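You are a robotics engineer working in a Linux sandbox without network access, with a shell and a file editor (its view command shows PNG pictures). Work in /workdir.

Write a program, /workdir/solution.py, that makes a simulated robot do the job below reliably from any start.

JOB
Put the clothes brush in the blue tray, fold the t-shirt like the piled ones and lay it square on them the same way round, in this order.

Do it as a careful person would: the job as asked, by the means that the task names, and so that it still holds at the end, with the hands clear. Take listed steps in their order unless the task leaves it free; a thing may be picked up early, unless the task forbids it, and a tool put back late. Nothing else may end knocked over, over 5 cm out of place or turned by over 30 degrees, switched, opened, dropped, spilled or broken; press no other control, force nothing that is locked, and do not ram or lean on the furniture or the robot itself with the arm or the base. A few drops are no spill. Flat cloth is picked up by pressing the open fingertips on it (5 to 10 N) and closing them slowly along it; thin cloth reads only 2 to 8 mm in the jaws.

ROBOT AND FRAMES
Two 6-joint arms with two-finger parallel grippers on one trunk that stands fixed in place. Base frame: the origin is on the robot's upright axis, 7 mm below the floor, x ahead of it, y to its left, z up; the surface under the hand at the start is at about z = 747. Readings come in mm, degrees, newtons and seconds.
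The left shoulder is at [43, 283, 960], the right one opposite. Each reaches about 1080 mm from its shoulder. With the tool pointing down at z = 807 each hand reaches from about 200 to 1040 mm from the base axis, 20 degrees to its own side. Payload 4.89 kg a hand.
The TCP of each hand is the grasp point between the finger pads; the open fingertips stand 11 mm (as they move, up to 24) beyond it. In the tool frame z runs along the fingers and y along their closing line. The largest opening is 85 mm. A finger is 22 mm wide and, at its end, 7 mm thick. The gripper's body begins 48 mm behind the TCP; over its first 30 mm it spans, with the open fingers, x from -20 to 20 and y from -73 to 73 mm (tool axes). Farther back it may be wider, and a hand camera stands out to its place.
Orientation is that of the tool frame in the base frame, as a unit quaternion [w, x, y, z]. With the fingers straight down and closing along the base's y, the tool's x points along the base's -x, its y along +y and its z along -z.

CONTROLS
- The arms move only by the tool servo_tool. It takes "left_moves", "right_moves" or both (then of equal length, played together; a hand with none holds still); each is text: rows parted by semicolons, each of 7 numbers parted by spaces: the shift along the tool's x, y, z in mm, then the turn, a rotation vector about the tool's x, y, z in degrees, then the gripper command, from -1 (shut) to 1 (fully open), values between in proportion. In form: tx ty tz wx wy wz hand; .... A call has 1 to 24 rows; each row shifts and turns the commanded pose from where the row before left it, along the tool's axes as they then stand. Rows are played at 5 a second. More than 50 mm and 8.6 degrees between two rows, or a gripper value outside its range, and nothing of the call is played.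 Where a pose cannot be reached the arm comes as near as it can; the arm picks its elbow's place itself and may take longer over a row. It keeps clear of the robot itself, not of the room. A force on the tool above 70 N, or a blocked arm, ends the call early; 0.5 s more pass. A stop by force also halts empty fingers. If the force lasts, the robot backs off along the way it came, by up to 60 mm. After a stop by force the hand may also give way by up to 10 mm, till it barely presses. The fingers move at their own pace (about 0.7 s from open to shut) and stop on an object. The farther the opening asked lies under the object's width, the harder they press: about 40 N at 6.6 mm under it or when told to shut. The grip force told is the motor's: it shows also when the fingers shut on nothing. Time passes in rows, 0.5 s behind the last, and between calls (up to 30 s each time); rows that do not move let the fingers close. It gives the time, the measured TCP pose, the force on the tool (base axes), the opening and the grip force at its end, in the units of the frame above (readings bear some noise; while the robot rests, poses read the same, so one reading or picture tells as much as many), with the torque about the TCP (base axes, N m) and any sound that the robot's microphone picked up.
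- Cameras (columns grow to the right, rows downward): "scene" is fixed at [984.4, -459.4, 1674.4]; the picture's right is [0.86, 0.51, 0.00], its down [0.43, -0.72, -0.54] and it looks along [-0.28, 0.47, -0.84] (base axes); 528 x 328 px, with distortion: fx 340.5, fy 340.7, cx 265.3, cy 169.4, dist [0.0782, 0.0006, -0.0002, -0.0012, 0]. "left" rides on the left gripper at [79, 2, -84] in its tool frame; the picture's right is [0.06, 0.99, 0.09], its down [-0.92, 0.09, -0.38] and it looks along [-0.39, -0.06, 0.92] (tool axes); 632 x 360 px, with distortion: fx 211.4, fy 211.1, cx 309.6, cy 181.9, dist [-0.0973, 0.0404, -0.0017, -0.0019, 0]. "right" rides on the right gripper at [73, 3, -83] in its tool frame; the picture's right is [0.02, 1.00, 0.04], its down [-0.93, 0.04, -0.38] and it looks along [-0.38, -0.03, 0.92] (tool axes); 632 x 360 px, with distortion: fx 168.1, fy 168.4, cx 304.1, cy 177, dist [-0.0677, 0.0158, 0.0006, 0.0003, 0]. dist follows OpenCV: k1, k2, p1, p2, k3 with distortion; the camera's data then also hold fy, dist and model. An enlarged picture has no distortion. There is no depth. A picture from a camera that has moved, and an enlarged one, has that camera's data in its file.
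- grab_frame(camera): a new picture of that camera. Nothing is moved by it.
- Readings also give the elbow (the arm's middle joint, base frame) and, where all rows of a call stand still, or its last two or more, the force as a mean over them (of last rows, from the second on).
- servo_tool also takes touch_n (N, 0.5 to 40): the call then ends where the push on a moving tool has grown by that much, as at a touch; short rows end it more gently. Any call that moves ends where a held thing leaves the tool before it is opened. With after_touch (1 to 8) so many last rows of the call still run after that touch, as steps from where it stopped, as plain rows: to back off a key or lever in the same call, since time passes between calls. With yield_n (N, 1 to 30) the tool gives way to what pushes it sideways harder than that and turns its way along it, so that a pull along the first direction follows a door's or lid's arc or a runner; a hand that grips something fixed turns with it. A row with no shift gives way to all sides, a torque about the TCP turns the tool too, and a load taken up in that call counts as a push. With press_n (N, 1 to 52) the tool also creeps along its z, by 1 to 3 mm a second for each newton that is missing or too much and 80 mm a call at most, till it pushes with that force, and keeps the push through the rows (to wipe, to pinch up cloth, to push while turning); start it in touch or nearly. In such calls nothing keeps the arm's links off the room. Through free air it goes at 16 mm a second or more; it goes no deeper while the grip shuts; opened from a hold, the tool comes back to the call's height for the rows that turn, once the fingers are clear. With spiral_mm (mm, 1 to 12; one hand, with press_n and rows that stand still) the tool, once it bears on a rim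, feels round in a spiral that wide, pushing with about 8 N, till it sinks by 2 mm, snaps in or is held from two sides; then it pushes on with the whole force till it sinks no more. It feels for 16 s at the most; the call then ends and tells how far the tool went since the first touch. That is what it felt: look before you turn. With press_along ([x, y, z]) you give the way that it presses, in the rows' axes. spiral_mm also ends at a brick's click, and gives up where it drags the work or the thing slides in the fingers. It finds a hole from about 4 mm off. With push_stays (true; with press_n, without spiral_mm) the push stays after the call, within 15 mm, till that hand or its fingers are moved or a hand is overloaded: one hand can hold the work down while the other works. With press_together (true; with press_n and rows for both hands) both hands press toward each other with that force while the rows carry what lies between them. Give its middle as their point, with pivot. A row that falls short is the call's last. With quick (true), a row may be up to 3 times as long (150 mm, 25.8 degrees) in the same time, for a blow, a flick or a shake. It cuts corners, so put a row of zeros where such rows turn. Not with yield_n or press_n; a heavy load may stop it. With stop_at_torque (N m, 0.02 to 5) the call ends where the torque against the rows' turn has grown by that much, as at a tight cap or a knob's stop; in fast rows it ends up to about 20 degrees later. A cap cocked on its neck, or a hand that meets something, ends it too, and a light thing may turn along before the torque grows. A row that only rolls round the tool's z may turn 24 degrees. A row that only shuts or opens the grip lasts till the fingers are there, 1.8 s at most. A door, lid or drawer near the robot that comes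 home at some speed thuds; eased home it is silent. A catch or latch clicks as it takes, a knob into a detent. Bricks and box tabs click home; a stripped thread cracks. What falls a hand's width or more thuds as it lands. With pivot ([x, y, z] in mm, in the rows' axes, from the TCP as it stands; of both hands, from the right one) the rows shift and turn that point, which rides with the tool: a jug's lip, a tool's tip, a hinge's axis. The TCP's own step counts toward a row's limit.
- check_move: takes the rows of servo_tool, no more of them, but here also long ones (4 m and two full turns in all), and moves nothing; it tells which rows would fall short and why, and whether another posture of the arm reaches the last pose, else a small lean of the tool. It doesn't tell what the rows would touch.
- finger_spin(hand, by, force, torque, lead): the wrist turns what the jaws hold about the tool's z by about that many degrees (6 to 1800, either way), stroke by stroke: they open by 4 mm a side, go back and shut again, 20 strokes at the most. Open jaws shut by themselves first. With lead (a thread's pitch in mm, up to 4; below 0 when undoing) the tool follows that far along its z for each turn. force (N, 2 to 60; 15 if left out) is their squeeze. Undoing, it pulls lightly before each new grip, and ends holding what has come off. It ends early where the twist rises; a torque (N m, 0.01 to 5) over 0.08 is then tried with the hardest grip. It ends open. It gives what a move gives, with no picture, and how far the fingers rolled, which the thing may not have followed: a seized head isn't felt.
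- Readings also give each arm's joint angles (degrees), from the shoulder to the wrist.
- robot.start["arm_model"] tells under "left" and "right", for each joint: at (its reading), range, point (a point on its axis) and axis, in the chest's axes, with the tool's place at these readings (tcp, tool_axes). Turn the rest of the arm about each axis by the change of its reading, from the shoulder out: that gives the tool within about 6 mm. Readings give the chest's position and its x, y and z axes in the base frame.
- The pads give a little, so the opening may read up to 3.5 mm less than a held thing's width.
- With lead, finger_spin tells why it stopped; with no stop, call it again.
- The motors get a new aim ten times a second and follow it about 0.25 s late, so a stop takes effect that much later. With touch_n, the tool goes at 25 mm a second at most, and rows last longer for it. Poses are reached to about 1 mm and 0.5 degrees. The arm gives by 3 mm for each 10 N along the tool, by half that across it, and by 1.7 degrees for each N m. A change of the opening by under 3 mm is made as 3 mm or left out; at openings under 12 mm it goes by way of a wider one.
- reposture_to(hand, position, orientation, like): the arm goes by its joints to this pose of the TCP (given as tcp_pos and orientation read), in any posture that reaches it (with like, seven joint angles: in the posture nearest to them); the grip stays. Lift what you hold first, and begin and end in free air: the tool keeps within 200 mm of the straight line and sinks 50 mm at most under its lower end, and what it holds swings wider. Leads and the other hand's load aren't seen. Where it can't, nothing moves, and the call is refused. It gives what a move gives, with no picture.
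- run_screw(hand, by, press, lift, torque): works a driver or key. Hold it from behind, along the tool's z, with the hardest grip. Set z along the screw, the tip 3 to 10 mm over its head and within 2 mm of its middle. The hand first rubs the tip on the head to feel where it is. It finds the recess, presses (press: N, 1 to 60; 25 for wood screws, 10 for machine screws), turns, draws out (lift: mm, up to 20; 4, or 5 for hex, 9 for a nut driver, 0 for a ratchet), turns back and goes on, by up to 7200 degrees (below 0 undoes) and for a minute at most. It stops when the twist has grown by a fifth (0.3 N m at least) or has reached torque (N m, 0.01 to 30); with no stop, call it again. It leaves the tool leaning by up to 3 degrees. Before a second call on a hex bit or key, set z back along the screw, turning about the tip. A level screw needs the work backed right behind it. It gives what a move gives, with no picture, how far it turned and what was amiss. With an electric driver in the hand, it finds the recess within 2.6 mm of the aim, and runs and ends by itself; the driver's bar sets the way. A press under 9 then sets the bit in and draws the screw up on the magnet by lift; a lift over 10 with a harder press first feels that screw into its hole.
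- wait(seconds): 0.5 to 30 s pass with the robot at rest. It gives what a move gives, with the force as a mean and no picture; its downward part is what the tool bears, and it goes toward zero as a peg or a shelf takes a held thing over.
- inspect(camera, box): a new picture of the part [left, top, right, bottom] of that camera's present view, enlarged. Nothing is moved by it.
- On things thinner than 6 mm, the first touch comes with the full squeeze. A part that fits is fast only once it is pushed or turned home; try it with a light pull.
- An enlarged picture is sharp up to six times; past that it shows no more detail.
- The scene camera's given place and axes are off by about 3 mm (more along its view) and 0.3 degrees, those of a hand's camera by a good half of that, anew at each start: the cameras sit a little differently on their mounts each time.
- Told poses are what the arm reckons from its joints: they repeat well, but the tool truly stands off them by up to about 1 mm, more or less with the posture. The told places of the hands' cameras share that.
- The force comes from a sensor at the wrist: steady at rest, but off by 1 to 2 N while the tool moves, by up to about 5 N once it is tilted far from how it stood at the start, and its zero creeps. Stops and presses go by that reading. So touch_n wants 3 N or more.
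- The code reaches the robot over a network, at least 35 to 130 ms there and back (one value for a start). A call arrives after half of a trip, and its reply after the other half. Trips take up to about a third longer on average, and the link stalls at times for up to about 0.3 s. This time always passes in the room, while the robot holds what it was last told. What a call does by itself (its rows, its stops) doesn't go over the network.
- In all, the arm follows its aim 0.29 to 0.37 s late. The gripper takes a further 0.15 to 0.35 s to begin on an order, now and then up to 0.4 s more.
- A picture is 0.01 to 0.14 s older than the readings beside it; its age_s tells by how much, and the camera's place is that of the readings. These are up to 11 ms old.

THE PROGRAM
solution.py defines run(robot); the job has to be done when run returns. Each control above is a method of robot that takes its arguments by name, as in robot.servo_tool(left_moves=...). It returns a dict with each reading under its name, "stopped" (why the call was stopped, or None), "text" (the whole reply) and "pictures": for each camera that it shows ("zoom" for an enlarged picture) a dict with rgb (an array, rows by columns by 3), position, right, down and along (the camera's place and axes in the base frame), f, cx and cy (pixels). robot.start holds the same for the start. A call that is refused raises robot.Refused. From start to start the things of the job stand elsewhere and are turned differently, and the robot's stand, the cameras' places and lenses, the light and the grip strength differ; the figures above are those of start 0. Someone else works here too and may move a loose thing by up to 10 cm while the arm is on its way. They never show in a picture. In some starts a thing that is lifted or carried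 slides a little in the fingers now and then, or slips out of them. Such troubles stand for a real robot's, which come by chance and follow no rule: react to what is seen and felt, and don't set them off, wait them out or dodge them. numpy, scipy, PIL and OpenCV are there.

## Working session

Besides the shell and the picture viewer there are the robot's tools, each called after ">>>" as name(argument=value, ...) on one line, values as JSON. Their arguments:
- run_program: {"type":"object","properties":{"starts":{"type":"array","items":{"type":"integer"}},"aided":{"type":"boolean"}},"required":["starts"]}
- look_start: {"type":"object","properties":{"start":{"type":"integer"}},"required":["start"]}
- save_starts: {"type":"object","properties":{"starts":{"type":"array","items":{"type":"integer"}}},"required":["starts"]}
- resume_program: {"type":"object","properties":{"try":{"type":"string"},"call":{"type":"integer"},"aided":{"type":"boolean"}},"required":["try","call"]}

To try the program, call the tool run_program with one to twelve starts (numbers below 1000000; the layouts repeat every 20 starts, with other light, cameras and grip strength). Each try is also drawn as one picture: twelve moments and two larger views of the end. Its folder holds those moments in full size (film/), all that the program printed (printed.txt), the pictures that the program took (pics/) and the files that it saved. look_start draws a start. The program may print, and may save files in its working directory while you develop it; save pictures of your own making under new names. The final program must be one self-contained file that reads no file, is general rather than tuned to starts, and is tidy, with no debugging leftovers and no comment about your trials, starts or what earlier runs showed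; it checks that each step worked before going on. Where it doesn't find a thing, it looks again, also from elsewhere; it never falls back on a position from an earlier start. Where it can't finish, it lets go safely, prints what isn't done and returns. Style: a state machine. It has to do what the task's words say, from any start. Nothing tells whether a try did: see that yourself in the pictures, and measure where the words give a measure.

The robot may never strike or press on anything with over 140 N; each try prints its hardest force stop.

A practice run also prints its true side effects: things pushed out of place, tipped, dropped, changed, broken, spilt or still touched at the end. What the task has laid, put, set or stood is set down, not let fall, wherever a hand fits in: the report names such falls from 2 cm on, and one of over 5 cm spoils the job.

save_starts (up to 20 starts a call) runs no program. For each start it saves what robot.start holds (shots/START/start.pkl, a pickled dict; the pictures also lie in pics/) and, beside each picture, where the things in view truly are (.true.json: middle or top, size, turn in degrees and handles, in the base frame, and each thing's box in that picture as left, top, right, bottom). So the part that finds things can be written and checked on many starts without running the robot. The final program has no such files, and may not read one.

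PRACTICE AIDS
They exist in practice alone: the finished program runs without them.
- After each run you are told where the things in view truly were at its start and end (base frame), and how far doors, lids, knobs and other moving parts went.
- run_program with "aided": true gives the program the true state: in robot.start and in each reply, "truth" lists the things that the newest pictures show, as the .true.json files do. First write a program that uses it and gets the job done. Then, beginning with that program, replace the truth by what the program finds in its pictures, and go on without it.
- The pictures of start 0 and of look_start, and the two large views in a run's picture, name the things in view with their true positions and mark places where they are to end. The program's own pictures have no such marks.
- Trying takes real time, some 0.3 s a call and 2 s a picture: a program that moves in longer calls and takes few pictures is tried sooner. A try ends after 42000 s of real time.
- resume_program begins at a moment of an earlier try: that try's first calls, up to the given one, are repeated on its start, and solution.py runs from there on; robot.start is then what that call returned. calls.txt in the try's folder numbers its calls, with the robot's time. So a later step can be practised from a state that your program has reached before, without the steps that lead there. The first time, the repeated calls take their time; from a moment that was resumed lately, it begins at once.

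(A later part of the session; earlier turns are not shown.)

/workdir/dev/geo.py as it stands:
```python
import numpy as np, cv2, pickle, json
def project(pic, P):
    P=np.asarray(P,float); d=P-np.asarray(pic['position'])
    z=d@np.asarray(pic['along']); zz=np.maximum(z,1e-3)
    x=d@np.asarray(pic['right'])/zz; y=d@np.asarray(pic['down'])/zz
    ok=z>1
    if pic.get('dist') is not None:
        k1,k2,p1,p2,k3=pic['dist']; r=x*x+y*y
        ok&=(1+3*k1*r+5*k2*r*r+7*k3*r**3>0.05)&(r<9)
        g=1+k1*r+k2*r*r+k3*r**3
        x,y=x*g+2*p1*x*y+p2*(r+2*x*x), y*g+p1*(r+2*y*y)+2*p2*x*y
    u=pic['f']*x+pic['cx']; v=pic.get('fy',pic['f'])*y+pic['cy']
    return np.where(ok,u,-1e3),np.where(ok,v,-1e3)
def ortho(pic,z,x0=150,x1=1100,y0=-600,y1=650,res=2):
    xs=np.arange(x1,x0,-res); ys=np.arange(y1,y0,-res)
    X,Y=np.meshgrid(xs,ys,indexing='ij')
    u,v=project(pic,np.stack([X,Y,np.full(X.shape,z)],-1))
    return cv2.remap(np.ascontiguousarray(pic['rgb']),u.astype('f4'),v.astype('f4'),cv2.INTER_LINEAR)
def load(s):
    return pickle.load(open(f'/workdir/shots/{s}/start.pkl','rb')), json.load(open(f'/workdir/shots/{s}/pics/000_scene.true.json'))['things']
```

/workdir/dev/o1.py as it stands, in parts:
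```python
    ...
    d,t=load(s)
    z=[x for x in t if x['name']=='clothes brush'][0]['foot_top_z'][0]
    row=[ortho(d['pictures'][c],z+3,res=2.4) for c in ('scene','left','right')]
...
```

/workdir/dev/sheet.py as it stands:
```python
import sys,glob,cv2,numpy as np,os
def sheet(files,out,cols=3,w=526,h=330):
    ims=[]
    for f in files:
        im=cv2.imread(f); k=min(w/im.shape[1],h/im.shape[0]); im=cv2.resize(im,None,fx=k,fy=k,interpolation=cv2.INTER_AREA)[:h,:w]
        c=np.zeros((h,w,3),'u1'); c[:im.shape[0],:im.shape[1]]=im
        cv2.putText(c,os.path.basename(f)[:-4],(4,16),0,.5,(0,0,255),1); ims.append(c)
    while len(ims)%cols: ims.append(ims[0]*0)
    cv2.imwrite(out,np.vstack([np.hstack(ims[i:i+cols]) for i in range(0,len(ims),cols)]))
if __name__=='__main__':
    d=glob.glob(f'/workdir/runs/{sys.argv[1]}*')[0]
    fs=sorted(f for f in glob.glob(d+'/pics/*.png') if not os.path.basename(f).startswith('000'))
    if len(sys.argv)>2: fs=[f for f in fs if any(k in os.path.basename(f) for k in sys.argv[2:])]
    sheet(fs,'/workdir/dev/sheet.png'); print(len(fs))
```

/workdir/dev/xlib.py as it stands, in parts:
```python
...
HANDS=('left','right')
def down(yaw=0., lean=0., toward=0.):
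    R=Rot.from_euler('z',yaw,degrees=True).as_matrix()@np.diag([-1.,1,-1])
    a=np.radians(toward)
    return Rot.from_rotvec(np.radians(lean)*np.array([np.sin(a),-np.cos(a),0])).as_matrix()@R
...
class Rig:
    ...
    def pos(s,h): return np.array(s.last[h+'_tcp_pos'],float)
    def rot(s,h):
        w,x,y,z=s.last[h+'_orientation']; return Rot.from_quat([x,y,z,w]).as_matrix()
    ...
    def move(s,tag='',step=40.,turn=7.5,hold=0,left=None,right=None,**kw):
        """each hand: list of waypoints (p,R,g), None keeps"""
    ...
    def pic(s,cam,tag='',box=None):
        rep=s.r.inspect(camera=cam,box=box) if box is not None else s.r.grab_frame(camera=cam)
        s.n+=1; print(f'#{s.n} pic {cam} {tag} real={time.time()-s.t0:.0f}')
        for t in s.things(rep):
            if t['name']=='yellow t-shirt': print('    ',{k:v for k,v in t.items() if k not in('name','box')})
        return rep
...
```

```bash
cd /workdir; grep -v "^     {" runs/003_start14/printed.txt | grep -v " pic " | cut -c1-220; grep "^     {" runs/003_start14/printed.txt | sed -n '3p;11p'; python3 dev/sheet.py 003
```

```text
#1 swap t=37.6 real=4 | l [761.1, 26.9, 851.3] F[0.0, 0.2, 0.3] gap 30.4 gf 0.1 | r [344.5, 34.3, 850.7] F[0.1, -0.9, 0.0] gap 30.0 gf 0.0 
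#2 low t=39.4 real=9 | l [760.8, 29.2, 758.1] F[0.1, -0.3, 0.7] gap 30.4 gf 0.1 | r [345.3, 35.1, 757.3] F[-0.2, -0.2, 0.4] gap 30.0 gf 0.1 
#3 grip t=46.5 real=86 | l [761.3, 28.9, 756.4] F[-0.7, -1.2, 7.0] gap 5.2 gf 6.2 | r [346.0, 36.4, 756.6] F[0.1, -1.1, 7.0] gap 5.6 gf 4.0 
#4 lift t=49.7 real=138 | l [757.3, -141.6, 929.7] F[-0.8, 0.2, -0.3] gap 4.4 gf 3.8 | r [342.9, -135.3, 931.4] F[-0.2, 0.4, -0.1] gap 3.2 gf 35.7 
#7 lay t=52.4 real=189 | l [760.2, 28.4, 760.7] F[0.2, -1.5, 2.4] gap 4.8 gf 4.4 | r [343.8, 35.5, 760.7] F[0.4, -1.3, 1.3] gap 2.8 gf 35.6 
#8 up t=54.5 real=207 | l [760.6, 28.4, 879.2] F[0.1, -0.1, -0.6] gap 29.6 gf 0.1 | r [346.4, 35.5, 880.1] F[-0.3, 0.3, -0.7] gap 30.0 gf 0.0 
#12 swap t=60.3 real=211 | l [565.1, 18.6, 830.6] F[-0.1, -0.1, 0.4] gap 39.6 gf 0.0 | r [561.8, -142.3, 830.3] F[-0.4, -0.7, 1.4] gap 40.0 gf 0.1 
#16 low t=62.1 real=218 | l [565.9, 22.6, 762.2] F[0.1, -0.5, 1.0] gap 40.0 gf 0.0 | r [562.7, -147.8, 762.7] F[-0.4, -0.2, 2.1] gap 40.0 gf 0.1 
#17 grip t=65.8 real=261 | l [566.2, 20.3, 759.7] F[-0.7, -0.5, 9.6] gap 7.2 gf 21.0 | r [563.3, -145.4, 760.6] F[-0.1, -0.1, 8.2] gap 6.4 gf 20.4 
#20 lift t=68.7 real=301 | l [564.8, 21.8, 1096.4] F[0.1, -0.5, -0.5] gap 6.8 gf 20.0 | r [564.5, -146.1, 1096.5] F[-0.8, -0.1, 0.5] gap 6.4 gf 19.1 
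#24 carry t=73.2 real=351 | l [609.5, 409.1, 1091.4] F[0.6, -1.4, -0.5] gap 6.8 gf 20.2 | r [583.3, 240.2, 1092.2] F[-0.5, 0.1, 0.8] gap 6.4 gf 19.3 
#26 lay t=76.7 real=396 | l [495.1, 426.7, 933.2] F[0.6, -0.4, 0.2] gap 6.8 gf 18.9 | r [468.1, 260.4, 931.2] F[0.0, -0.3, 1.0] gap 6.4 gf 19.4 
#28 lay t=78.9 real=435 | l [376.0, 445.4, 827.4] F[1.5, -1.2, 3.8] gap 7.2 gf 19.8 | r [349.4, 278.0, 828.6] F[1.1, -0.4, 4.5] gap 6.4 gf 20.1 
#29 up t=81.5 real=468 | l [371.3, 482.4, 991.3] F[0.4, -0.4, -0.1] gap 30.0 gf 0.0 | r [334.1, 244.8, 990.9] F[-0.5, -0.5, 0.9] gap 30.4 gf 0.0 
     {'centre': [578.0, -66.0, 736.0], 'corners': [[323.0, 43.0, 734.0], [324.0, -168.0, 743.0], [782.0, -177.0, 745.0], [787.0, 33.0, 742.0]], 'top_z': 757.0, 'own_corners': [[322.0, -13.0, 732.0], [321.0, -123.0, 732.0], [701.0, -32.0, 731.0], [706.0, -106.0, 735.0]], 'lies_open': 0.57, 'neck': [798.0, -68.0, 732.0]}
     {'centre': [568.0, -64.0, 969.0], 'corners': [[526.0, 44.0, 852.0], [529.0, -167.0, 848.0], [625.0, -173.0, 883.0], [624.0, 45.0, 880.0]], 'top_z': 1089.0, 'own_corners': [[558.0, 12.0, 840.0], [569.0, -148.0, 840.0], [555.0, -57.0, 919.0], [567.0, -57.0, 909.0]], 'lies_open': 0.11, 'neck': [600.0, -69.0, 856.0]}
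20
```

View /workdir/dev/sheet.png

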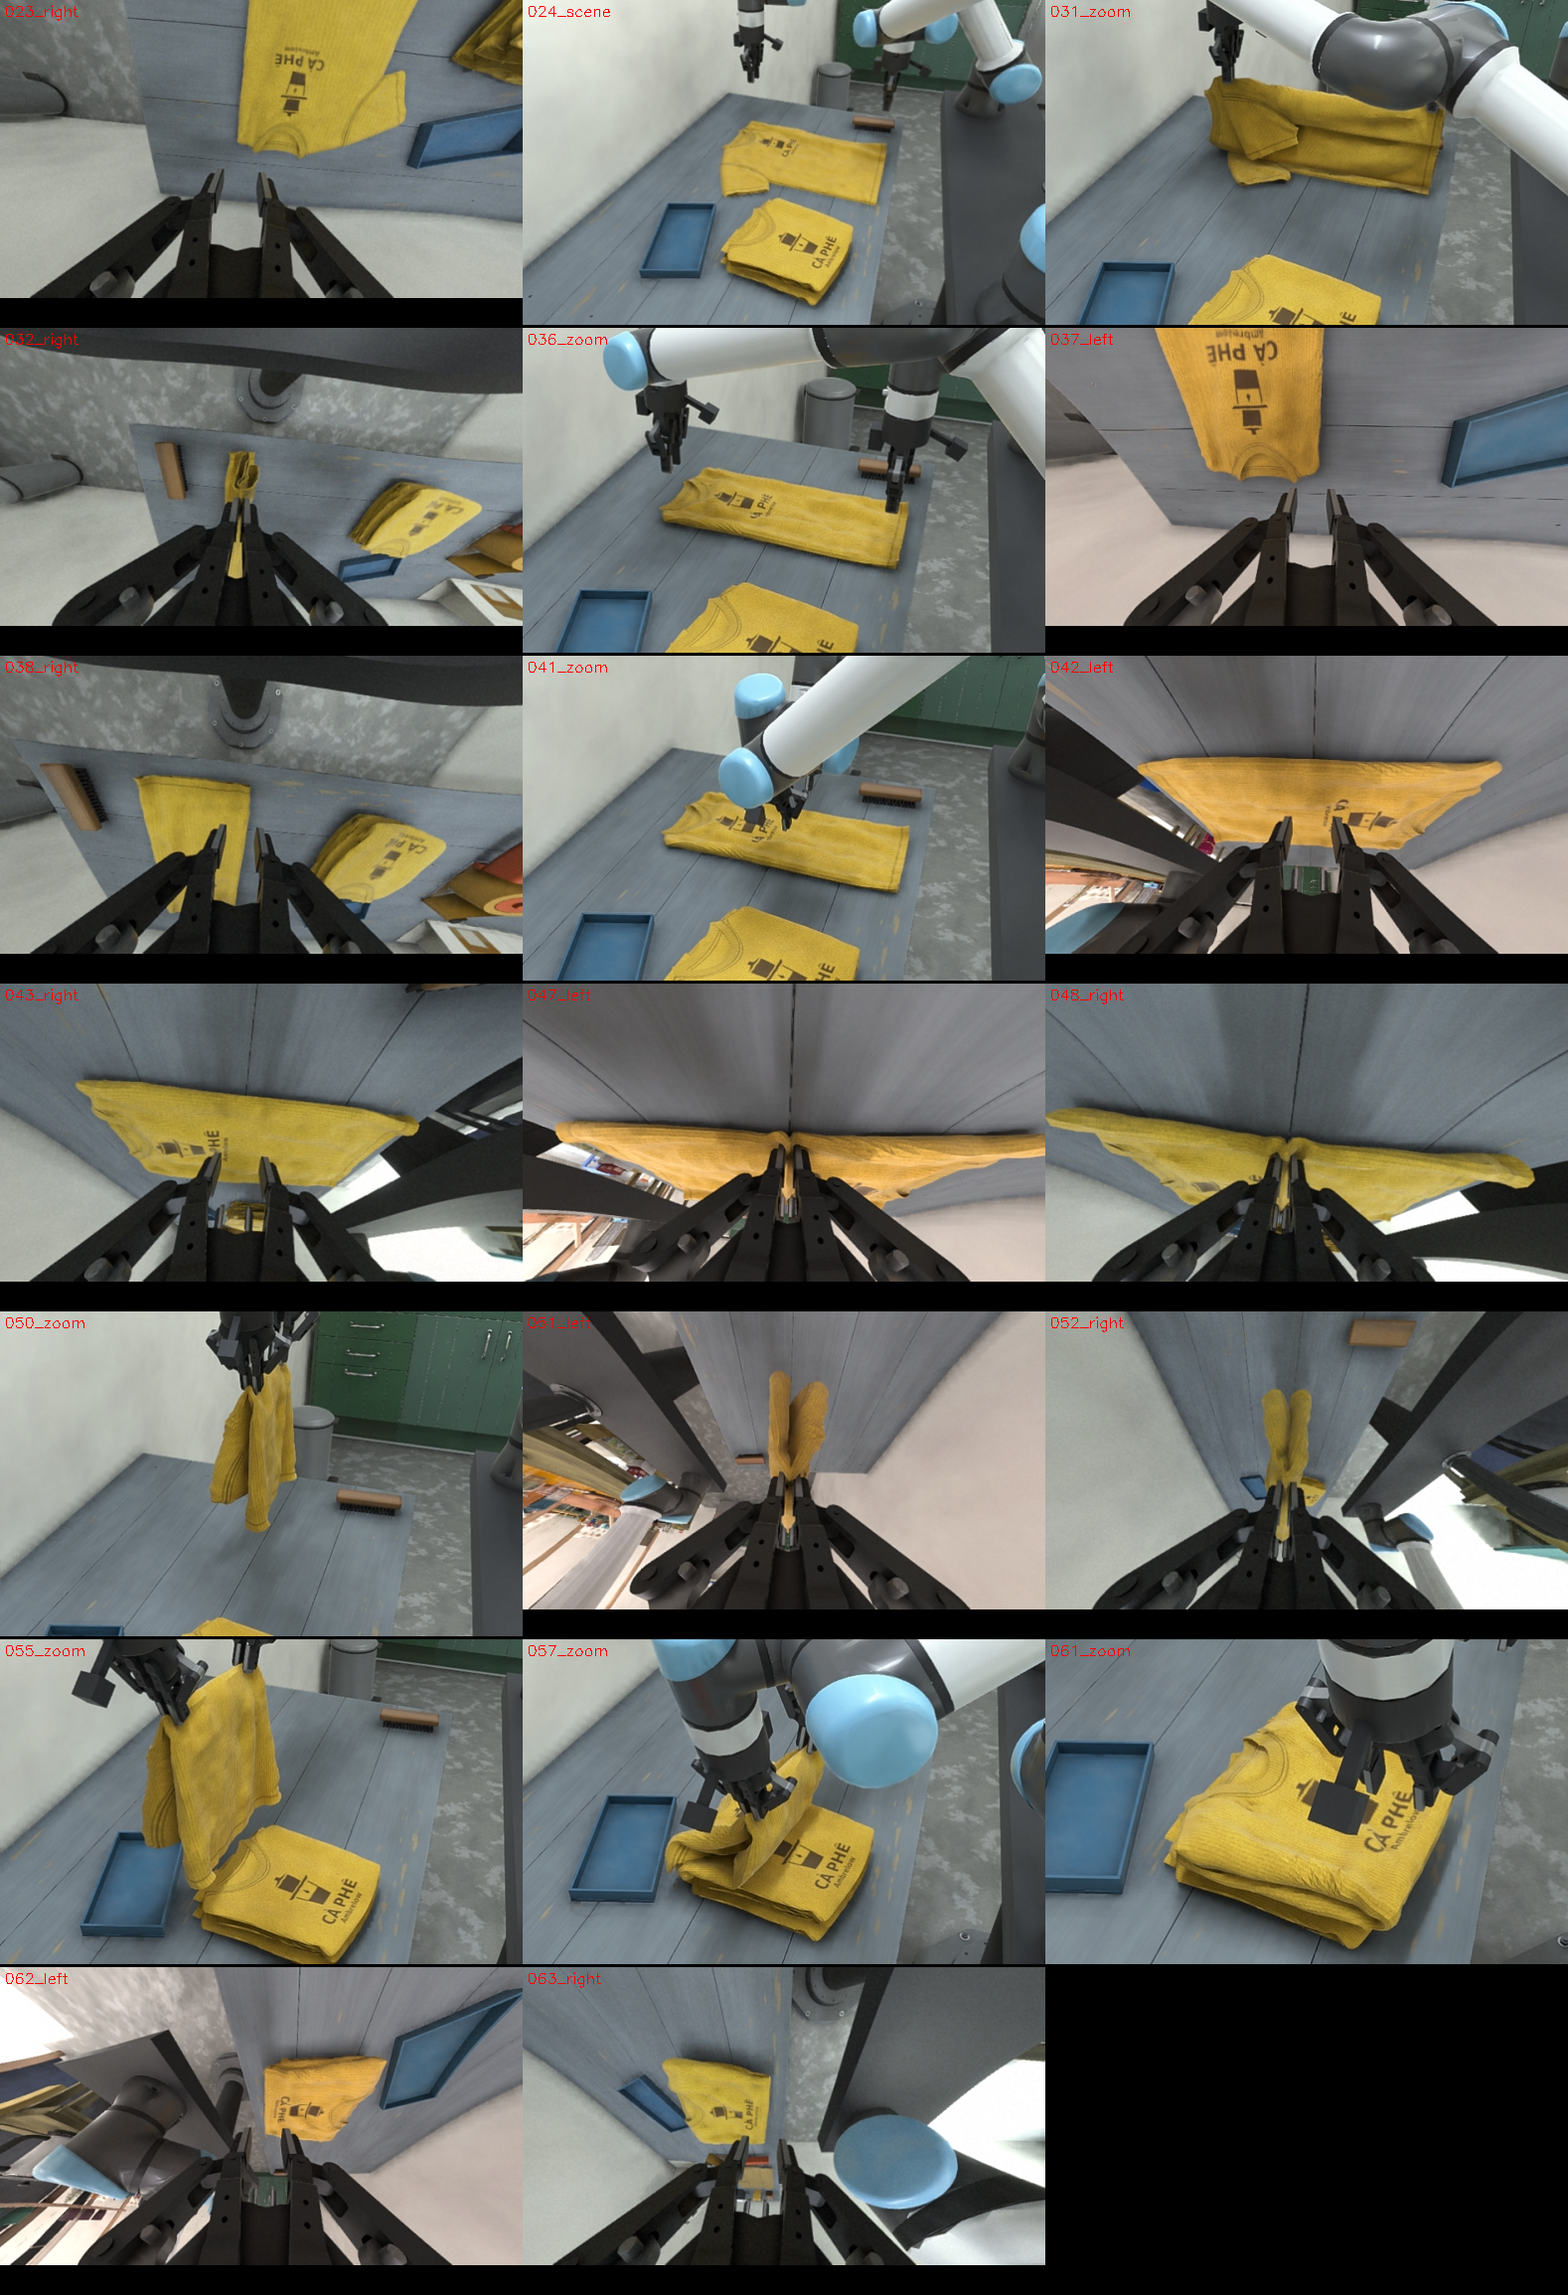

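>>> save_starts(starts=[20,21,22,23,24,25,26,27,28,29,30,31,32,33,34,35,36,37,38,39])

```text
shots/20: start.pkl, pics/000_scene.true.json, pics/000_right.true.json, pics/000_left.true.json
shots/21: start.pkl, pics/000_scene.true.json, pics/000_right.true.json, pics/000_left.true.json
shots/22: start.pkl, pics/000_scene.true.json, pics/000_right.true.json, pics/000_left.true.json
shots/23: start.pkl, pics/000_scene.true.json, pics/000_right.true.json, pics/000_left.true.json
shots/24: start.pkl, pics/000_scene.true.json, pics/000_right.true.json, pics/000_left.true.json
shots/25: start.pkl, pics/000_scene.true.json, pics/000_right.true.json, pics/000_left.true.json
shots/26: start.pkl, pics/000_scene.true.json, pics/000_right.true.json, pics/000_left.true.json
shots/27: start.pkl, pics/000_scene.true.json, pics/000_right.true.json, pics/000_left.true.json
shots/28: start.pkl, pics/000_scene.true.json, pics/000_right.true.json, pics/000_left.true.json
shots/29: start.pkl, pics/000_scene.true.json, pics/000_right.true.json, pics/000_left.true.json
shots/30: start.pkl, pics/000_scene.true.json, pics/000_right.true.json, pics/000_left.true.json
shots/31: start.pkl, pics/000_scene.true.json, pics/000_right.true.json, pics/000_left.true.json
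shots/32: start.pkl, pics/000_scene.true.json, pics/000_right.true.json, pics/000_left.true.json
shots/33: start.pkl, pics/000_scene.true.json, pics/000_right.true.json, pics/000_left.true.json
shots/34: start.pkl, pics/000_scene.true.json, pics/000_right.true.json, pics/000_left.true.json
shots/35: start.pkl, pics/000_scene.true.json, pics/000_right.true.json, pics/000_left.true.json
shots/36: start.pkl, pics/000_scene.true.json, pics/000_right.true.json, pics/000_left.true.json
shots/37: start.pkl, pics/000_scene.true.json, pics/000_right.true.json, pics/000_left.true.json
shots/38: start.pkl, pics/000_scene.true.json, pics/000_right.true.json, pics/000_left.true.json
shots/39: start.pkl, pics/000_scene.true.json, pics/000_right.true.json, pics/000_left.true.json
```

```bash
cd /workdir/dev; cat > t1.py <<'E'
from geo import *
for s in range(20):
  for k in (s,s+20):
    d,t=load(k); g=lambda n:[x for x in t if x['name']==n and 'centre' in x]
    b=g('clothes brush')[0]; sh=g('yellow t-shirt')[0]; p=g('folded yellow t-shirt')[0]; tr=g('blue tray')[0]
    print(k,f"b{b['centre']}{b['yaw']},{b['tilt']} s{sh['own_corners']}{sh['neck']} p{p['centre'][:2]}{p['yaw']} t{tr['centre'][:2]}{tr['yaw']}".replace('.0','').replace(', ',','))
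E
python3 t1.py
```

```text
0 b[637,-349,764]-18,0 s[[484,137,749],[463,-222,749],[719,-144,757],[876,208,749]][949,-74,749] p[624,350]-79 t[901,373]-109Traceback (most recent call last):
  File "/workdir/dev/t1.py", line 5, in <module>
    b=g('clothes brush')[0]; sh=g('yellow t-shirt')[0]; p=g('folded yellow t-shirt')[0]; tr=g('blue tray')[0]
                                                                                            ~~~~~~~~~~~~~~^^^
IndexError: list index out of range
```

```bash
cd /workdir/dev; python3 - <<'E'
s=open('geo.py').read()
i=s.index('def load')
s=s[:i]+'''def load(s):
    t=[]
    for c in ('scene','left','right'):
        for x in json.load(open(f'/workdir/shots/{s}/pics/000_{c}.true.json'))['things']:
            x.pop('box',None)
            if x not in t: t.append(x)
    t.sort(key=lambda x:-x.get('centre',[0,0,0])[2])
    return pickle.load(open(f'/workdir/shots/{s}/start.pkl','rb')), t
def truth(t):
    g=lambda n:([x for x in t if x['name']==n and 'centre' in x]+[None])[0]
    return g('clothes brush'),g('yellow t-shirt'),g('folded yellow t-shirt'),g('blue tray')
'''
open('geo.py','w').write(s)
E
cat > t1.py <<'E'
from geo import *
for s in range(20):
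  for k in (s,s+20):
    d,t=load(k); b,sh,p,tr=truth(t); tr=tr or dict(centre=[0,0],yaw=0)
    print(k,f"b{b['centre']}{b['yaw']},{b['tilt']} s{sh['own_corners']}{sh['neck']} p{p['centre'][:2]}{p['yaw']} t{tr['centre'][:2]}{tr['yaw']}".replace('.0','').replace(', ',','))
E
python3 t1.py
```

```text
0 b[637,-349,764]-18,0 s[[484,137,749],[463,-222,749],[719,-144,757],[876,208,749]][949,-74,749] p[624,350]-79 t[901,373]-109
20 b[637,-349,764]-18,0 s[[484,137,749],[463,-222,749],[719,-144,757],[876,208,749]][949,-74,749] p[624,350]-79 t[0,0]0
1 b[291,-325,751]-26,0 s[[231,101,736],[224,-263,736],[610,-361,736],[530,-5,747]][710,-89,736] p[395,313]-114 t[641,346]-107
21 b[291,-325,751]-26,0 s[[231,101,736],[224,-263,736],[610,-361,736],[530,-5,747]][710,-89,736] p[395,313]-114 t[641,346]-107
2 b[415,-359,760]-31,0 s[[321,92,744],[319,-273,745],[724,-287,761],[710,179,745]][801,-98,744] p[473,331]-80 t[743,349]-97
22 b[415,-359,760]-31,0 s[[322,91,744],[319,-273,745],[724,-288,761],[710,179,745]][801,-98,744] p[473,331]-80 t[744,349]-97
3 b[592,-329,759]4,0 s[[357,38,743],[401,-322,744],[739,-219,772],[732,174,743]][858,-86,743] p[501,292]-71 t[745,353]-80
23 b[592,-330,759]4,0 s[[357,38,743],[401,-322,744],[739,-219,772],[732,174,743]][858,-86,743] p[501,292]-71 t[745,353]-80
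4 b[508,-327,762]164,0 s[[394,40,769],[285,-221,747],[670,-322,747],[681,227,747]][773,-49,746] p[426,337]-87 t[699,394]-73
24 b[508,-327,762]164,0 s[[394,40,769],[285,-221,747],[670,-322,747],[681,227,747]][773,-49,746] p[426,337]-87 t[699,394]-73
5 b[475,-207,767]19,0 s[[245,201,751],[281,-162,752],[679,-208,751],[625,324,757]][692,52,771] p[345,429]-89 t[632,501]-77
25 b[475,-207,767]19,0 s[[245,201,751],[281,-162,752],[679,-208,751],[625,324,757]][692,52,771] p[345,429]-89 t[632,501]-77
6 b[530,-329,753]-16,0 s[[271,100,737],[345,-206,737],[708,-307,736],[645,237,737]][772,-24,737] p[430,349]-91 t[672,417]-81
26 b[530,-329,753]-16,0 s[[271,100,737],[345,-206,737],[708,-307,736],[645,237,737]][772,-24,737] p[430,349]-91 t[672,417]-81
7 b[387,-285,755]22,0 s[[240,135,741],[437,-142,759],[627,-313,739],[628,235,740]][724,-40,739] p[409,359]-90 t[650,372]-98
27 b[387,-285,755]22,0 s[[240,135,741],[437,-142,759],[627,-313,739],[628,235,740]][724,-40,739] p[409,359]-90 t[650,372]-98
8 b[407,-338,754]4,0 s[[307,100,738],[322,-261,739],[598,-174,746],[691,207,739]][795,-65,738] p[488,343]-76 t[725,383]-100
28 b[407,-338,754]4,0 s[[307,100,738],[322,-261,739],[598,-174,746],[691,207,739]][795,-65,738] p[488,343]-76 t[725,383]-100
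9 b[344,-238,759]12,0 s[[237,171,743],[237,-191,743],[624,-283,743],[567,84,756]][718,-8,743] p[410,437]-69 t[687,416]-107
29 b[344,-238,759]12,0 s[[237,171,743],[237,-191,743],[624,-283,743],[567,85,756]][718,-8,743] p[410,437]-69 t[687,417]-107
10 b[428,-295,756]-27,0 s[[241,154,740],[258,-210,741],[641,-236,756],[625,262,741]][729,-10,740] p[360,420]-94 t[668,399]-90
30 b[428,-295,756]-27,0 s[[241,154,740],[258,-210,741],[641,-236,756],[625,262,741]][729,-10,740] p[360,420]-94 t[668,399]-90
11 b[367,-206,754]-9,0 s[[269,203,738],[408,-15,751],[650,-257,739],[656,291,739]][750,16,738] p[421,418]-115 t[692,428]-95
31 b[367,-206,754]-9,0 s[[269,203,738],[408,-15,751],[650,-257,739],[656,291,739]][750,16,738] p[421,418]-115 t[692,428]-95
12 b[534,-315,754]0,0 s[[362,85,738],[397,-278,739],[790,-333,739],[738,213,739]][861,-51,738] p[486,350]-54 t[759,350]-68
32 b[534,-315,754]0,0 s[[362,85,738],[397,-278,739],[790,-333,739],[738,213,739]][861,-51,738] p[486,350]-54 t[759,350]-68
13 b[335,-276,766]7,0 s[[264,180,751],[236,-183,751],[537,-154,772],[658,238,751]][728,-45,751] p[449,433]-112 t[706,414]-88
33 b[335,-276,766]7,0 s[[264,180,751],[236,-183,751],[537,-154,772],[658,238,751]][728,-45,751] p[449,433]-112 t[706,414]-88
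14 b[380,-300,748]4,0 s[[322,127,732],[316,-237,733],[701,-336,733],[711,213,733]][803,-63,732] p[481,343]-99 t[725,375]-73
34 b[380,-300,748]4,0 s[[322,127,732],[316,-237,733],[701,-336,733],[711,213,733]][803,-63,732] p[481,343]-99 t[725,375]-73
15 b[492,-333,758]-19,0 s[[539,49,757],[350,-219,743],[725,-356,743],[786,189,742]][852,-94,742] p[566,385]-95 t[841,328]-96
35 b[492,-333,758]-19,0 s[[539,49,757],[350,-219,743],[725,-356,743],[786,189,742]][852,-94,742] p[566,385]-95 t[841,328]-96
16 b[361,-255,762]-16,0 s[[303,156,746],[441,-123,773],[670,-313,747],[694,235,747]][778,-44,746] p[492,413]-86 t[748,367]-103
36 b[361,-255,762]-16,0 s[[303,156,746],[441,-123,773],[670,-313,747],[694,235,747]][778,-44,746] p[492,413]-86 t[748,367]-103
17 b[445,-415,752]-11,0 s[[331,40,736],[312,-325,738],[693,-437,737],[721,112,737]][804,-167,736] p[473,259]-84 t[765,241]-80
37 b[445,-416,752]-11,0 s[[331,40,736],[312,-325,738],[693,-437,737],[721,112,737]][804,-168,736] p[473,259]-84 t[765,241]-80
18 b[429,-445,762]6,0 s[[322,-7,746],[280,-369,748],[653,-506,747],[716,40,747]][781,-244,746] p[543,246]-87 t[773,177]-93
38 b[429,-445,762]6,0 s[[322,-7,746],[280,-369,748],[653,-506,747],[716,40,747]][781,-244,746] p[543,246]-87 t[773,177]-93
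19 b[604,-369,765]17,0 s[[445,68,749],[472,-296,750],[835,-349,765],[828,184,750]][814,-76,753] p[573,327]-63 t[843,369]-85
39 b[604,-369,765]17,0 s[[445,68,749],[472,-296,750],[835,-349,765],[828,184,750]][814,-76,753] p[573,328]-63 t[843,369]-85
```

```bash
cd /workdir/dev; cat > t2.py <<'E'
from geo import *
from scipy.spatial.transform import Rotation as Rot
rows=[]
for s in range(40):
    d,t=load(s)
    for h in ('left','right'):
        w,x,y,z=d[h+'_orientation']; R=Rot.from_quat([x,y,z,w]).as_matrix(); p=d['pictures'][h]
        c=R.T@(p['position']-d[h+'_tcp_pos']); a=R.T@p['along']; r=R.T@p['right']
        pitch=np.degrees(np.arctan2(-a[0],a[2])); top=pitch-np.degrees(np.arctan(p['cy']/p['f']))
        rows.append([*c,pitch,np.degrees(a[1]),np.degrees(r[0]),p['f'],top,*(p['dist'][:2] if 'dist' in p else (0,0))])
        assert p.get('model','radial')=='radial',p.get('model')
np.set_printoptions(precision=2,suppress=True,linewidth=150)
print(np.percentile(rows,[0,5,25,50,75,95,100],axis=0))
for s in (0,7,33): 
    d,t=load(s); print(d['chest position'],d['arm_model']['left']['point'][0],d['arm_model']['right']['point'][0],d['left_orientation'])
E
python3 t2.py
cat > e3.py <<'E'
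def run(robot):
    r=Rig(robot)
    rep=r.move('survey',left=([480,200,1250],down(0),1.),right=([480,-200,1250],down(0),1.),step=48)
    pics=[r.pic(c)['pictures'][c] for c in ('left','right','scene')]
    rep=robot.check_move(left_moves='0 -200 300 0 0 0 1; 0 -200 0 0 0 0 1',right_moves='0 0 300 0 0 0 1; 0 0 0 0 0 0 1'); print({k:v for k,v in rep.items()})
    rep=robot.check_move(left_moves='-600 0 300 0 0 0 1'); print({k:v for k,v in rep.items()})
    rep=robot.check_move(left_moves='-100 0 300 0 0 0 1'); print({k:v for k,v in rep.items()})
    z=r.pic('right',box=[200,0,520,180])['pictures']['zoom']; print({k:(v.shape if k=='rgb' else v) for k,v in z.items()})
    z=r.pic('right',box=[200,20,400,220])['pictures']['zoom']; print({k:(v.shape if k=='rgb' else v) for k,v in z.items()})
    print({k:(v.shape if k=='rgb' else v) for k,v in pics[1].items()})
    import os; print(os.getcwd(),os.listdir('.'),os.cpu_count(),time.time())
E
cd ..; cat dev/xlib.py dev/e3.py > solution.py
```

```text
[[ 72.11  -5.15 -87.7   20.61  -3.8   -5.94 139.1  -28.43  -0.12  -0.01]
 [ 73.11  -4.71 -87.34  21.14  -3.7   -4.98 148.47 -26.99  -0.12   0.  ]
 [ 75.58  -2.42 -85.3   22.9   -2.11  -2.   170.03 -23.09  -0.09   0.01]
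 [ 78.15   1.09 -84.    25.75   0.4    0.91 184.3  -19.08  -0.07   0.02]
 [ 80.53   2.94 -82.4   27.98   2.07   2.52 199.72 -15.82  -0.06   0.03]
 [ 83.4    5.62 -80.85  29.7    3.49   5.15 252.74 -12.04  -0.05   0.04]
 [ 83.9    6.8  -80.19  30.48   3.97   6.85 304.2   -1.66  -0.04   0.05]]
[-0.1, 0.1, 960.1] [60.0, 420.0, 0.0] [60.0, -420.0, 0.0] [0.0, 0.0, 1.0, 0.0]
[0.1, 0.2, 960.2] [60.0, 420.0, 0.0] [60.0, -420.0, 0.0] [0.0, 0.0, 1.0, 0.0]
[0.0, -0.1, 959.9] [60.0, 420.0, 0.0] [60.0, -420.0, 0.0] [0.0, 0.001, 1.0, 0.0]
```

>>> run_program(starts=[0,2,5])

```text
start 0: the program ran to its end; ended at 2 s after 9 calls; force stops 0; side effects: none; picture: runs/005_start0/film.png
truly, at the start (base frame, mm): clothes brush middle [637.0, -349.0, 764.0], turned -18.0 degrees; blue tray top [901.0, 373.0, 751.0], turned -109.0 degrees; yellow t-shirt middle [725.0, -48.0, 750.0], its own corners (two of the hem, then the upper outer ends) [[484.0, 137.0, 749.0], [463.0, -222.0, 749.0], [719.0, -144.0, 757.0], [876.0, 208.0, 749.0]], the middle of its top edge [949.0, -74.0, 749.0], 93% lying open; folded yellow t-shirt middle [624.0, 350.0, 799.0], turned -79.0 degrees; folded yellow t-shirt middle [630.0, 349.0, 778.0], turned -78.0 degrees; folded yellow t-shirt middle [635.0, 356.0, 757.0], turned -81.0 degrees; blue tray middle [901.0, 373.0, 759.0], turned -109.0 degrees
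truly, at the end (base frame, mm): clothes brush middle [637.0, -349.0, 764.0], turned -18.0 degrees; blue tray top [901.0, 373.0, 751.0], turned -109.0 degrees; yellow t-shirt middle [725.0, -48.0, 750.0], its own corners (two of the hem, then the upper outer ends) [[484.0, 137.0, 749.0], [463.0, -222.0, 749.0], [719.0, -144.0, 757.0], [876.0, 208.0, 749.0]], the middle of its top edge [949.0, -74.0, 749.0], 93% lying open
#1 survey t=2.1 real=1 | l [479.7, 199.8, 1249.6] F[0.5, 0.0, -0.1] gap 85.2 gf 0.0 | r [480.1, -200.5, 1250.0] F[0.1, -0.2, 0.2] gap 85.2 gf 0.1 
#2 pic left  real=2
#3 pic right  real=2
#4 pic scene  real=3
{'stopped': None, 'text': 'left hand would fall short: row 2 (row 2: the arm would meet the other arm; short by 82.0 mm and 0.0 degrees; another posture of the arm reaches the last pose)', 'left hand would fall short': 'row 2 (row 2: the arm would meet the other arm; short by 82.0 mm and 0.0 degrees; another posture of the arm reaches the last pose)', 'pictures': {}}
{'stopped': None, 'text': 'left hand would fall short: row 1 (row 1: joint 3 at its end (1 is at the shoulder); short by 209.0 mm and 0.0 degrees; no clear posture reaches the last pose from here)', 'left hand would fall short': 'row 1 (row 1: joint 3 at its end (1 is at the shoulder); short by 209.0 mm and 0.0 degrees; no clear posture reaches the last pose from here)', 'pictures': {}}
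{'stopped': None, 'text': 'every row is in reach', 'every row is in reach': '', 'pictures': {}}
#5 pic right  real=3
{'position': array([ 405.6, -196.3, 1333.4]), 'right': array([-0.0216,  0.9988, -0.0454]), 'down': array([0.925 , 0.0372, 0.378 ]), 'along': array([ 0.3793, -0.0338, -0.9246]), 'f': 308.2, 'cx': 205.5, 'cy': 350.5, 'age_s': 0.132, 'rgb': (357, 632, 3)}
#6 pic right  real=4
{'position': array([ 405.6, -196.3, 1333.4]), 'right': array([-0.0216,  0.9988, -0.0454]), 'down': array([0.9251, 0.0372, 0.378 ]), 'along': array([ 0.3792, -0.0338, -0.9247]), 'f': 283.4, 'cx': 323.7, 'cy': 283.0, 'age_s': 0.115, 'rgb': (357, 632, 3)}
{'position': array([ 405.8, -196.3, 1333.1]), 'right': array([-0.0214,  0.9988, -0.0456]), 'down': array([0.9248, 0.0371, 0.3786]), 'along': array([ 0.3798, -0.0341, -0.9244]), 'f': 168.1, 'cx': 304.1, 'cy': 177.0, 'fy': 168.4, 'dist': array([-0.0677,  0.0158,  0.0006,  0.0003,  0.    ]), 'model': 'radial', 'age_s': 0.125, 'rgb': (360, 632, 3)}
/workdir/runs/005_start0 ['.link', 'solution.py', 'printed.txt', 'pics'] 2 1799047039.999128

start 2: the program ran to its end; ended at 2 s after 9 calls; force stops 0; side effects: none; picture: runs/005_start2/film.png
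truly, at the start (base frame, mm): clothes brush middle [415.0, -359.0, 760.0], turned -31.0 degrees; blue tray top [743.0, 349.0, 747.0], turned -97.0 degrees; yellow t-shirt middle [580.0, -91.0, 745.0], its own corners (two of the hem, then the upper outer ends) [[321.0, 92.0, 744.0], [319.0, -273.0, 745.0], [724.0, -287.0, 761.0], [710.0, 179.0, 745.0]], the middle of its top edge [801.0, -98.0, 744.0], 100% lying open; folded yellow t-shirt middle [473.0, 331.0, 794.0], turned -80.0 degrees; folded yellow t-shirt middle [479.0, 331.0, 773.0], turned -79.0 degrees; folded yellow t-shirt middle [484.0, 338.0, 753.0], turned -82.0 degrees; blue tray middle [743.0, 349.0, 754.0], turned -97.0 degrees
truly, at the end (base frame, mm): clothes brush middle [415.0, -359.0, 760.0], turned -31.0 degrees; blue tray top [743.0, 349.0, 747.0], turned -97.0 degrees; yellow t-shirt middle [580.0, -91.0, 745.0], its own corners (two of the hem, then the upper outer ends) [[321.0, 92.0, 744.0], [319.0, -273.0, 745.0], [724.0, -287.0, 761.0], [710.0, 179.0, 745.0]], the middle of its top edge [801.0, -98.0, 744.0], 100% lying open
#1 survey t=1.7 real=1 | l [480.3, 199.9, 1249.5] F[0.4, 0.3, 0.0] gap 85.1 gf 0.0 | r [480.2, -200.7, 1249.5] F[0.0, 0.2, -0.7] gap 85.1 gf 0.0 
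#2 pic left  real=2
#3 pic right  real=2
#4 pic scene  real=2
{'stopped': None, 'text': 'left hand would fall short: row 2 (row 2: the arm would meet the other arm; short by 81.0 mm and 0.0 degrees; another posture of the arm reaches the last pose)', 'left hand would fall short': 'row 2 (row 2: the arm would meet the other arm; short by 81.0 mm and 0.0 degrees; another posture of the arm reaches the last pose)', 'pictures': {}}
{'stopped': None, 'text': 'left hand would fall short: row 1 (row 1: joint 3 at its end (1 is at the shoulder); short by 209.0 mm and 0.0 degrees; no clear posture reaches the last pose from here)', 'left hand would fall short': 'row 1 (row 1: joint 3 at its end (1 is at the shoulder); short by 209.0 mm and 0.0 degrees; no clear posture reaches the last pose from here)', 'pictures': {}}
{'stopped': None, 'text': 'every row is in reach', 'every row is in reach': '', 'pictures': {}}
#5 pic right  real=3
{'position': array([ 402.8, -203. , 1333.6]), 'right': array([-0.0404,  0.996 , -0.0803]), 'down': array([0.8621, 0.0754, 0.5011]), 'along': array([ 0.5052, -0.049 , -0.8617]), 'f': 528.5, 'cx': 235.7, 'cy': 354.7, 'age_s': 0.04, 'rgb': (357, 632, 3)}
#6 pic right  real=3
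{'position': array([ 402.8, -202.9, 1333.7]), 'right': array([-0.0403,  0.996 , -0.0803]), 'down': array([0.8621, 0.0753, 0.5011]), 'along': array([ 0.5051, -0.049 , -0.8617]), 'f': 494.5, 'cx': 354.6, 'cy': 284.7, 'age_s': 0.033, 'rgb': (357, 632, 3)}
{'position': array([ 402.8, -202.7, 1333.5]), 'right': array([-0.0405,  0.9959, -0.0811]), 'down': array([0.8615, 0.0759, 0.502 ]), 'along': array([ 0.506 , -0.0496, -0.8611]), 'f': 284.1, 'cx': 321.1, 'cy': 178.5, 'fy': 284.8, 'dist': array([-0.0531, -0.0091,  0.0016,  0.0007,  0.    ]), 'model': 'radial', 'age_s': 0.044, 'rgb': (360, 632, 3)}
/workdir/runs/005_start2 ['.link', 'solution.py', 'printed.txt', 'pics'] 2 1799047039.5274746

start 5: the program ran to its end; ended at 3 s after 9 calls; force stops 0; side effects: none; picture: runs/005_start5/film.png
truly, at the start (base frame, mm): clothes brush middle [475.0, -207.0, 767.0], turned 19.0 degrees; blue tray top [632.0, 501.0, 754.0], turned -77.0 degrees; yellow t-shirt middle [518.0, 45.0, 752.0], its own corners (two of the hem, then the upper outer ends) [[245.0, 201.0, 751.0], [281.0, -162.0, 752.0], [679.0, -208.0, 751.0], [625.0, 324.0, 757.0]], the middle of its top edge [692.0, 52.0, 771.0], 99% lying open; folded yellow t-shirt middle [345.0, 429.0, 801.0], turned -89.0 degrees; blue tray middle [632.0, 501.0, 761.0], turned -77.0 degrees; folded yellow t-shirt middle [348.0, 420.0, 780.0], turned -88.0 degrees; folded yellow t-shirt middle [353.0, 425.0, 760.0], turned -90.0 degrees
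truly, at the end (base frame, mm): clothes brush middle [475.0, -207.0, 767.0], turned 19.0 degrees; blue tray top [632.0, 501.0, 754.0], turned -77.0 degrees; yellow t-shirt middle [518.0, 45.0, 752.0], its own corners (two of the hem, then the upper outer ends) [[245.0, 201.0, 751.0], [281.0, -162.0, 752.0], [679.0, -208.0, 751.0], [625.0, 324.0, 757.0]], the middle of its top edge [692.0, 52.0, 771.0], 99% lying open
#1 survey t=2.2 real=2 | l [480.3, 200.0, 1250.3] F[-0.6, 0.1, 0.0] gap 85.2 gf 0.0 | r [479.9, -199.8, 1249.6] F[-0.1, 1.7, -0.7] gap 85.2 gf 0.0 
#2 pic left  real=2
#3 pic right  real=3
#4 pic scene  real=3
{'stopped': None, 'text': 'left hand would fall short: row 2 (row 2: the arm would meet the other arm; short by 81.0 mm and 0.0 degrees; another posture of the arm reaches the last pose)', 'left hand would fall short': 'row 2 (row 2: the arm would meet the other arm; short by 81.0 mm and 0.0 degrees; another posture of the arm reaches the last pose)', 'pictures': {}}
{'stopped': None, 'text': 'left hand would fall short: row 1 (row 1: joint 3 at its end (1 is at the shoulder); short by 209.0 mm and 0.0 degrees; no clear posture reaches the last pose from here)', 'left hand would fall short': 'row 1 (row 1: joint 3 at its end (1 is at the shoulder); short by 209.0 mm and 0.0 degrees; no clear posture reaches the last pose from here)', 'pictures': {}}
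{'stopped': None, 'text': 'every row is in reach', 'every row is in reach': '', 'pictures': {}}
#5 pic right  real=4
{'position': array([ 399.8, -196.4, 1337.7]), 'right': array([0.0633, 0.997 , 0.0434]), 'down': array([ 0.8965, -0.0759,  0.4366]), 'along': array([ 0.4386,  0.0113, -0.8986]), 'f': 379.8, 'cx': 198.5, 'cy': 363.3, 'age_s': 0.028, 'rgb': (357, 632, 3)}
#6 pic right  real=4
{'position': array([ 399.8, -196.4, 1337.6]), 'right': array([0.0633, 0.997 , 0.0434]), 'down': array([ 0.8965, -0.0759,  0.4366]), 'along': array([ 0.4386,  0.0113, -0.8986]), 'f': 343.3, 'cx': 315.8, 'cy': 292.4, 'age_s': 0.048, 'rgb': (357, 632, 3)}
{'position': array([ 399.5, -196.4, 1337.7]), 'right': array([0.0632, 0.997 , 0.0434]), 'down': array([ 0.8964, -0.0757,  0.4368]), 'along': array([ 0.4388,  0.0113, -0.8985]), 'f': 198.3, 'cx': 299.2, 'cy': 183.0, 'fy': 198.7, 'dist': array([-0.0579,  0.026 ,  0.0009,  0.0024,  0.    ]), 'model': 'radial', 'age_s': 0.027, 'rgb': (360, 632, 3)}
/workdir/runs/005_start5 ['.link', 'solution.py', 'printed.txt', 'pics'] 2 1799047032.993484
```

```bash
cd /workdir/dev; cat > e4.py <<'E'
def project(pic, P):
    P=np.asarray(P,float); d=P-np.asarray(pic['position'])
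    z=np.maximum(d@np.asarray(pic['along']),1e-3)
    x=d@np.asarray(pic['right'])/z; y=d@np.asarray(pic['down'])/z
    if pic.get('dist') is not None:
        k1,k2,p1,p2,k3=pic['dist']; r=x*x+y*y
        g=1+k1*r+k2*r*r+k3*r**3
        x,y=x*g+2*p1*x*y+p2*(r+2*x*x), y*g+p1*(r+2*y*y)+2*p2*x*y
    return pic['f']*x+pic['cx'],pic.get('fy',pic['f'])*y+pic['cy']
def run(robot):
    r=Rig(robot); r.log=lambda *a:None
    mount={}
    for h in HANDS:
        p=robot.start['pictures'][h]; R=r.rot(h)
        mount[h]=dict(p,position=R.T@(p['position']-r.pos(h)),**{k:R.T@p[k] for k in('right','down','along')})
    def now(h):
        m=mount[h]; R=r.rot(h); return dict(m,position=r.pos(h)+R@m['position'],**{k:R@m[k] for k in('right','down','along')})
    def view(h,C,T):
        m=mount[h]; top=np.degrees(np.arctan2(-m['along'][0],m['along'][2])-np.arctan(m['cy']/m['f']))
        mid=(top+31)/2; ang=np.degrees(np.arctan2(T[0]-C[0],C[2]-T[2]))
        R=down(0,ang-mid,0); return (np.array(C)-R@m['position'],R,1.)
    def zoom(h,T,rx,ry):
        u,v=project(now(h),[[T[0]+a*rx,T[1]+b*ry,T[2]] for a in(-1,0,1) for b in(-1,0,1)])
        return robot.inspect(camera=h,box=[int(max(0,u.min())),int(max(0,v.min())),int(min(632,u.max())),int(min(360,v.max()))])
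    out={}; T=[]
    def keep(n,rep):
        out[n]=next(iter(rep['pictures'].values())); T.extend(rep['truth'])
    r.move('survey',left=([480,300,1250],down(0),1.),right=([480,-200,1250],down(0),1.),step=48)
    for c in('left','right','scene'): keep('survey_'+c,robot.grab_frame(camera=c))
    g=lambda n:max([x for x in T if x['name']==n and 'centre' in x],key=lambda x:x['centre'][2])
    S=np.array(g('yellow t-shirt')['centre'])-[10,0,0]; cx=min(S[0]-50,520); cy=np.clip(S[1],-120,120)
    r.move(left=view('left',[cx,cy+170,S[2]+600],S),right=view('right',[cx,cy-170,S[2]+600],S),step=48)
    for h in HANDS: keep('shirt_'+h,zoom(h,S,280,320))
    P=np.array(g('folded yellow t-shirt')['centre'])
    r.move(left=view('left',P+[-20,0,380],P),right=([400,-480,1150],down(0),1.),step=48)
    keep('pile',zoom('left',P,180,180))
    P=np.array(g('blue tray')['centre'])
    r.move(left=view('left',P+[-90,0,350],P),step=48)
    keep('tray',zoom('left',P,150,180))
    P=np.array(g('clothes brush')['centre'])
    r.move(right=view('right',P+[-40,0,300],P),step=48)
    keep('brush',zoom('right',P,150,180))
    out['truth']=[g(n) for n in('clothes brush','yellow t-shirt','folded yellow t-shirt','blue tray')]
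    pickle.dump(out,open('views.pkl','wb'))
E
cd ..; cat dev/xlib.py dev/e4.py > solution.py
```

```text
(no output)
```

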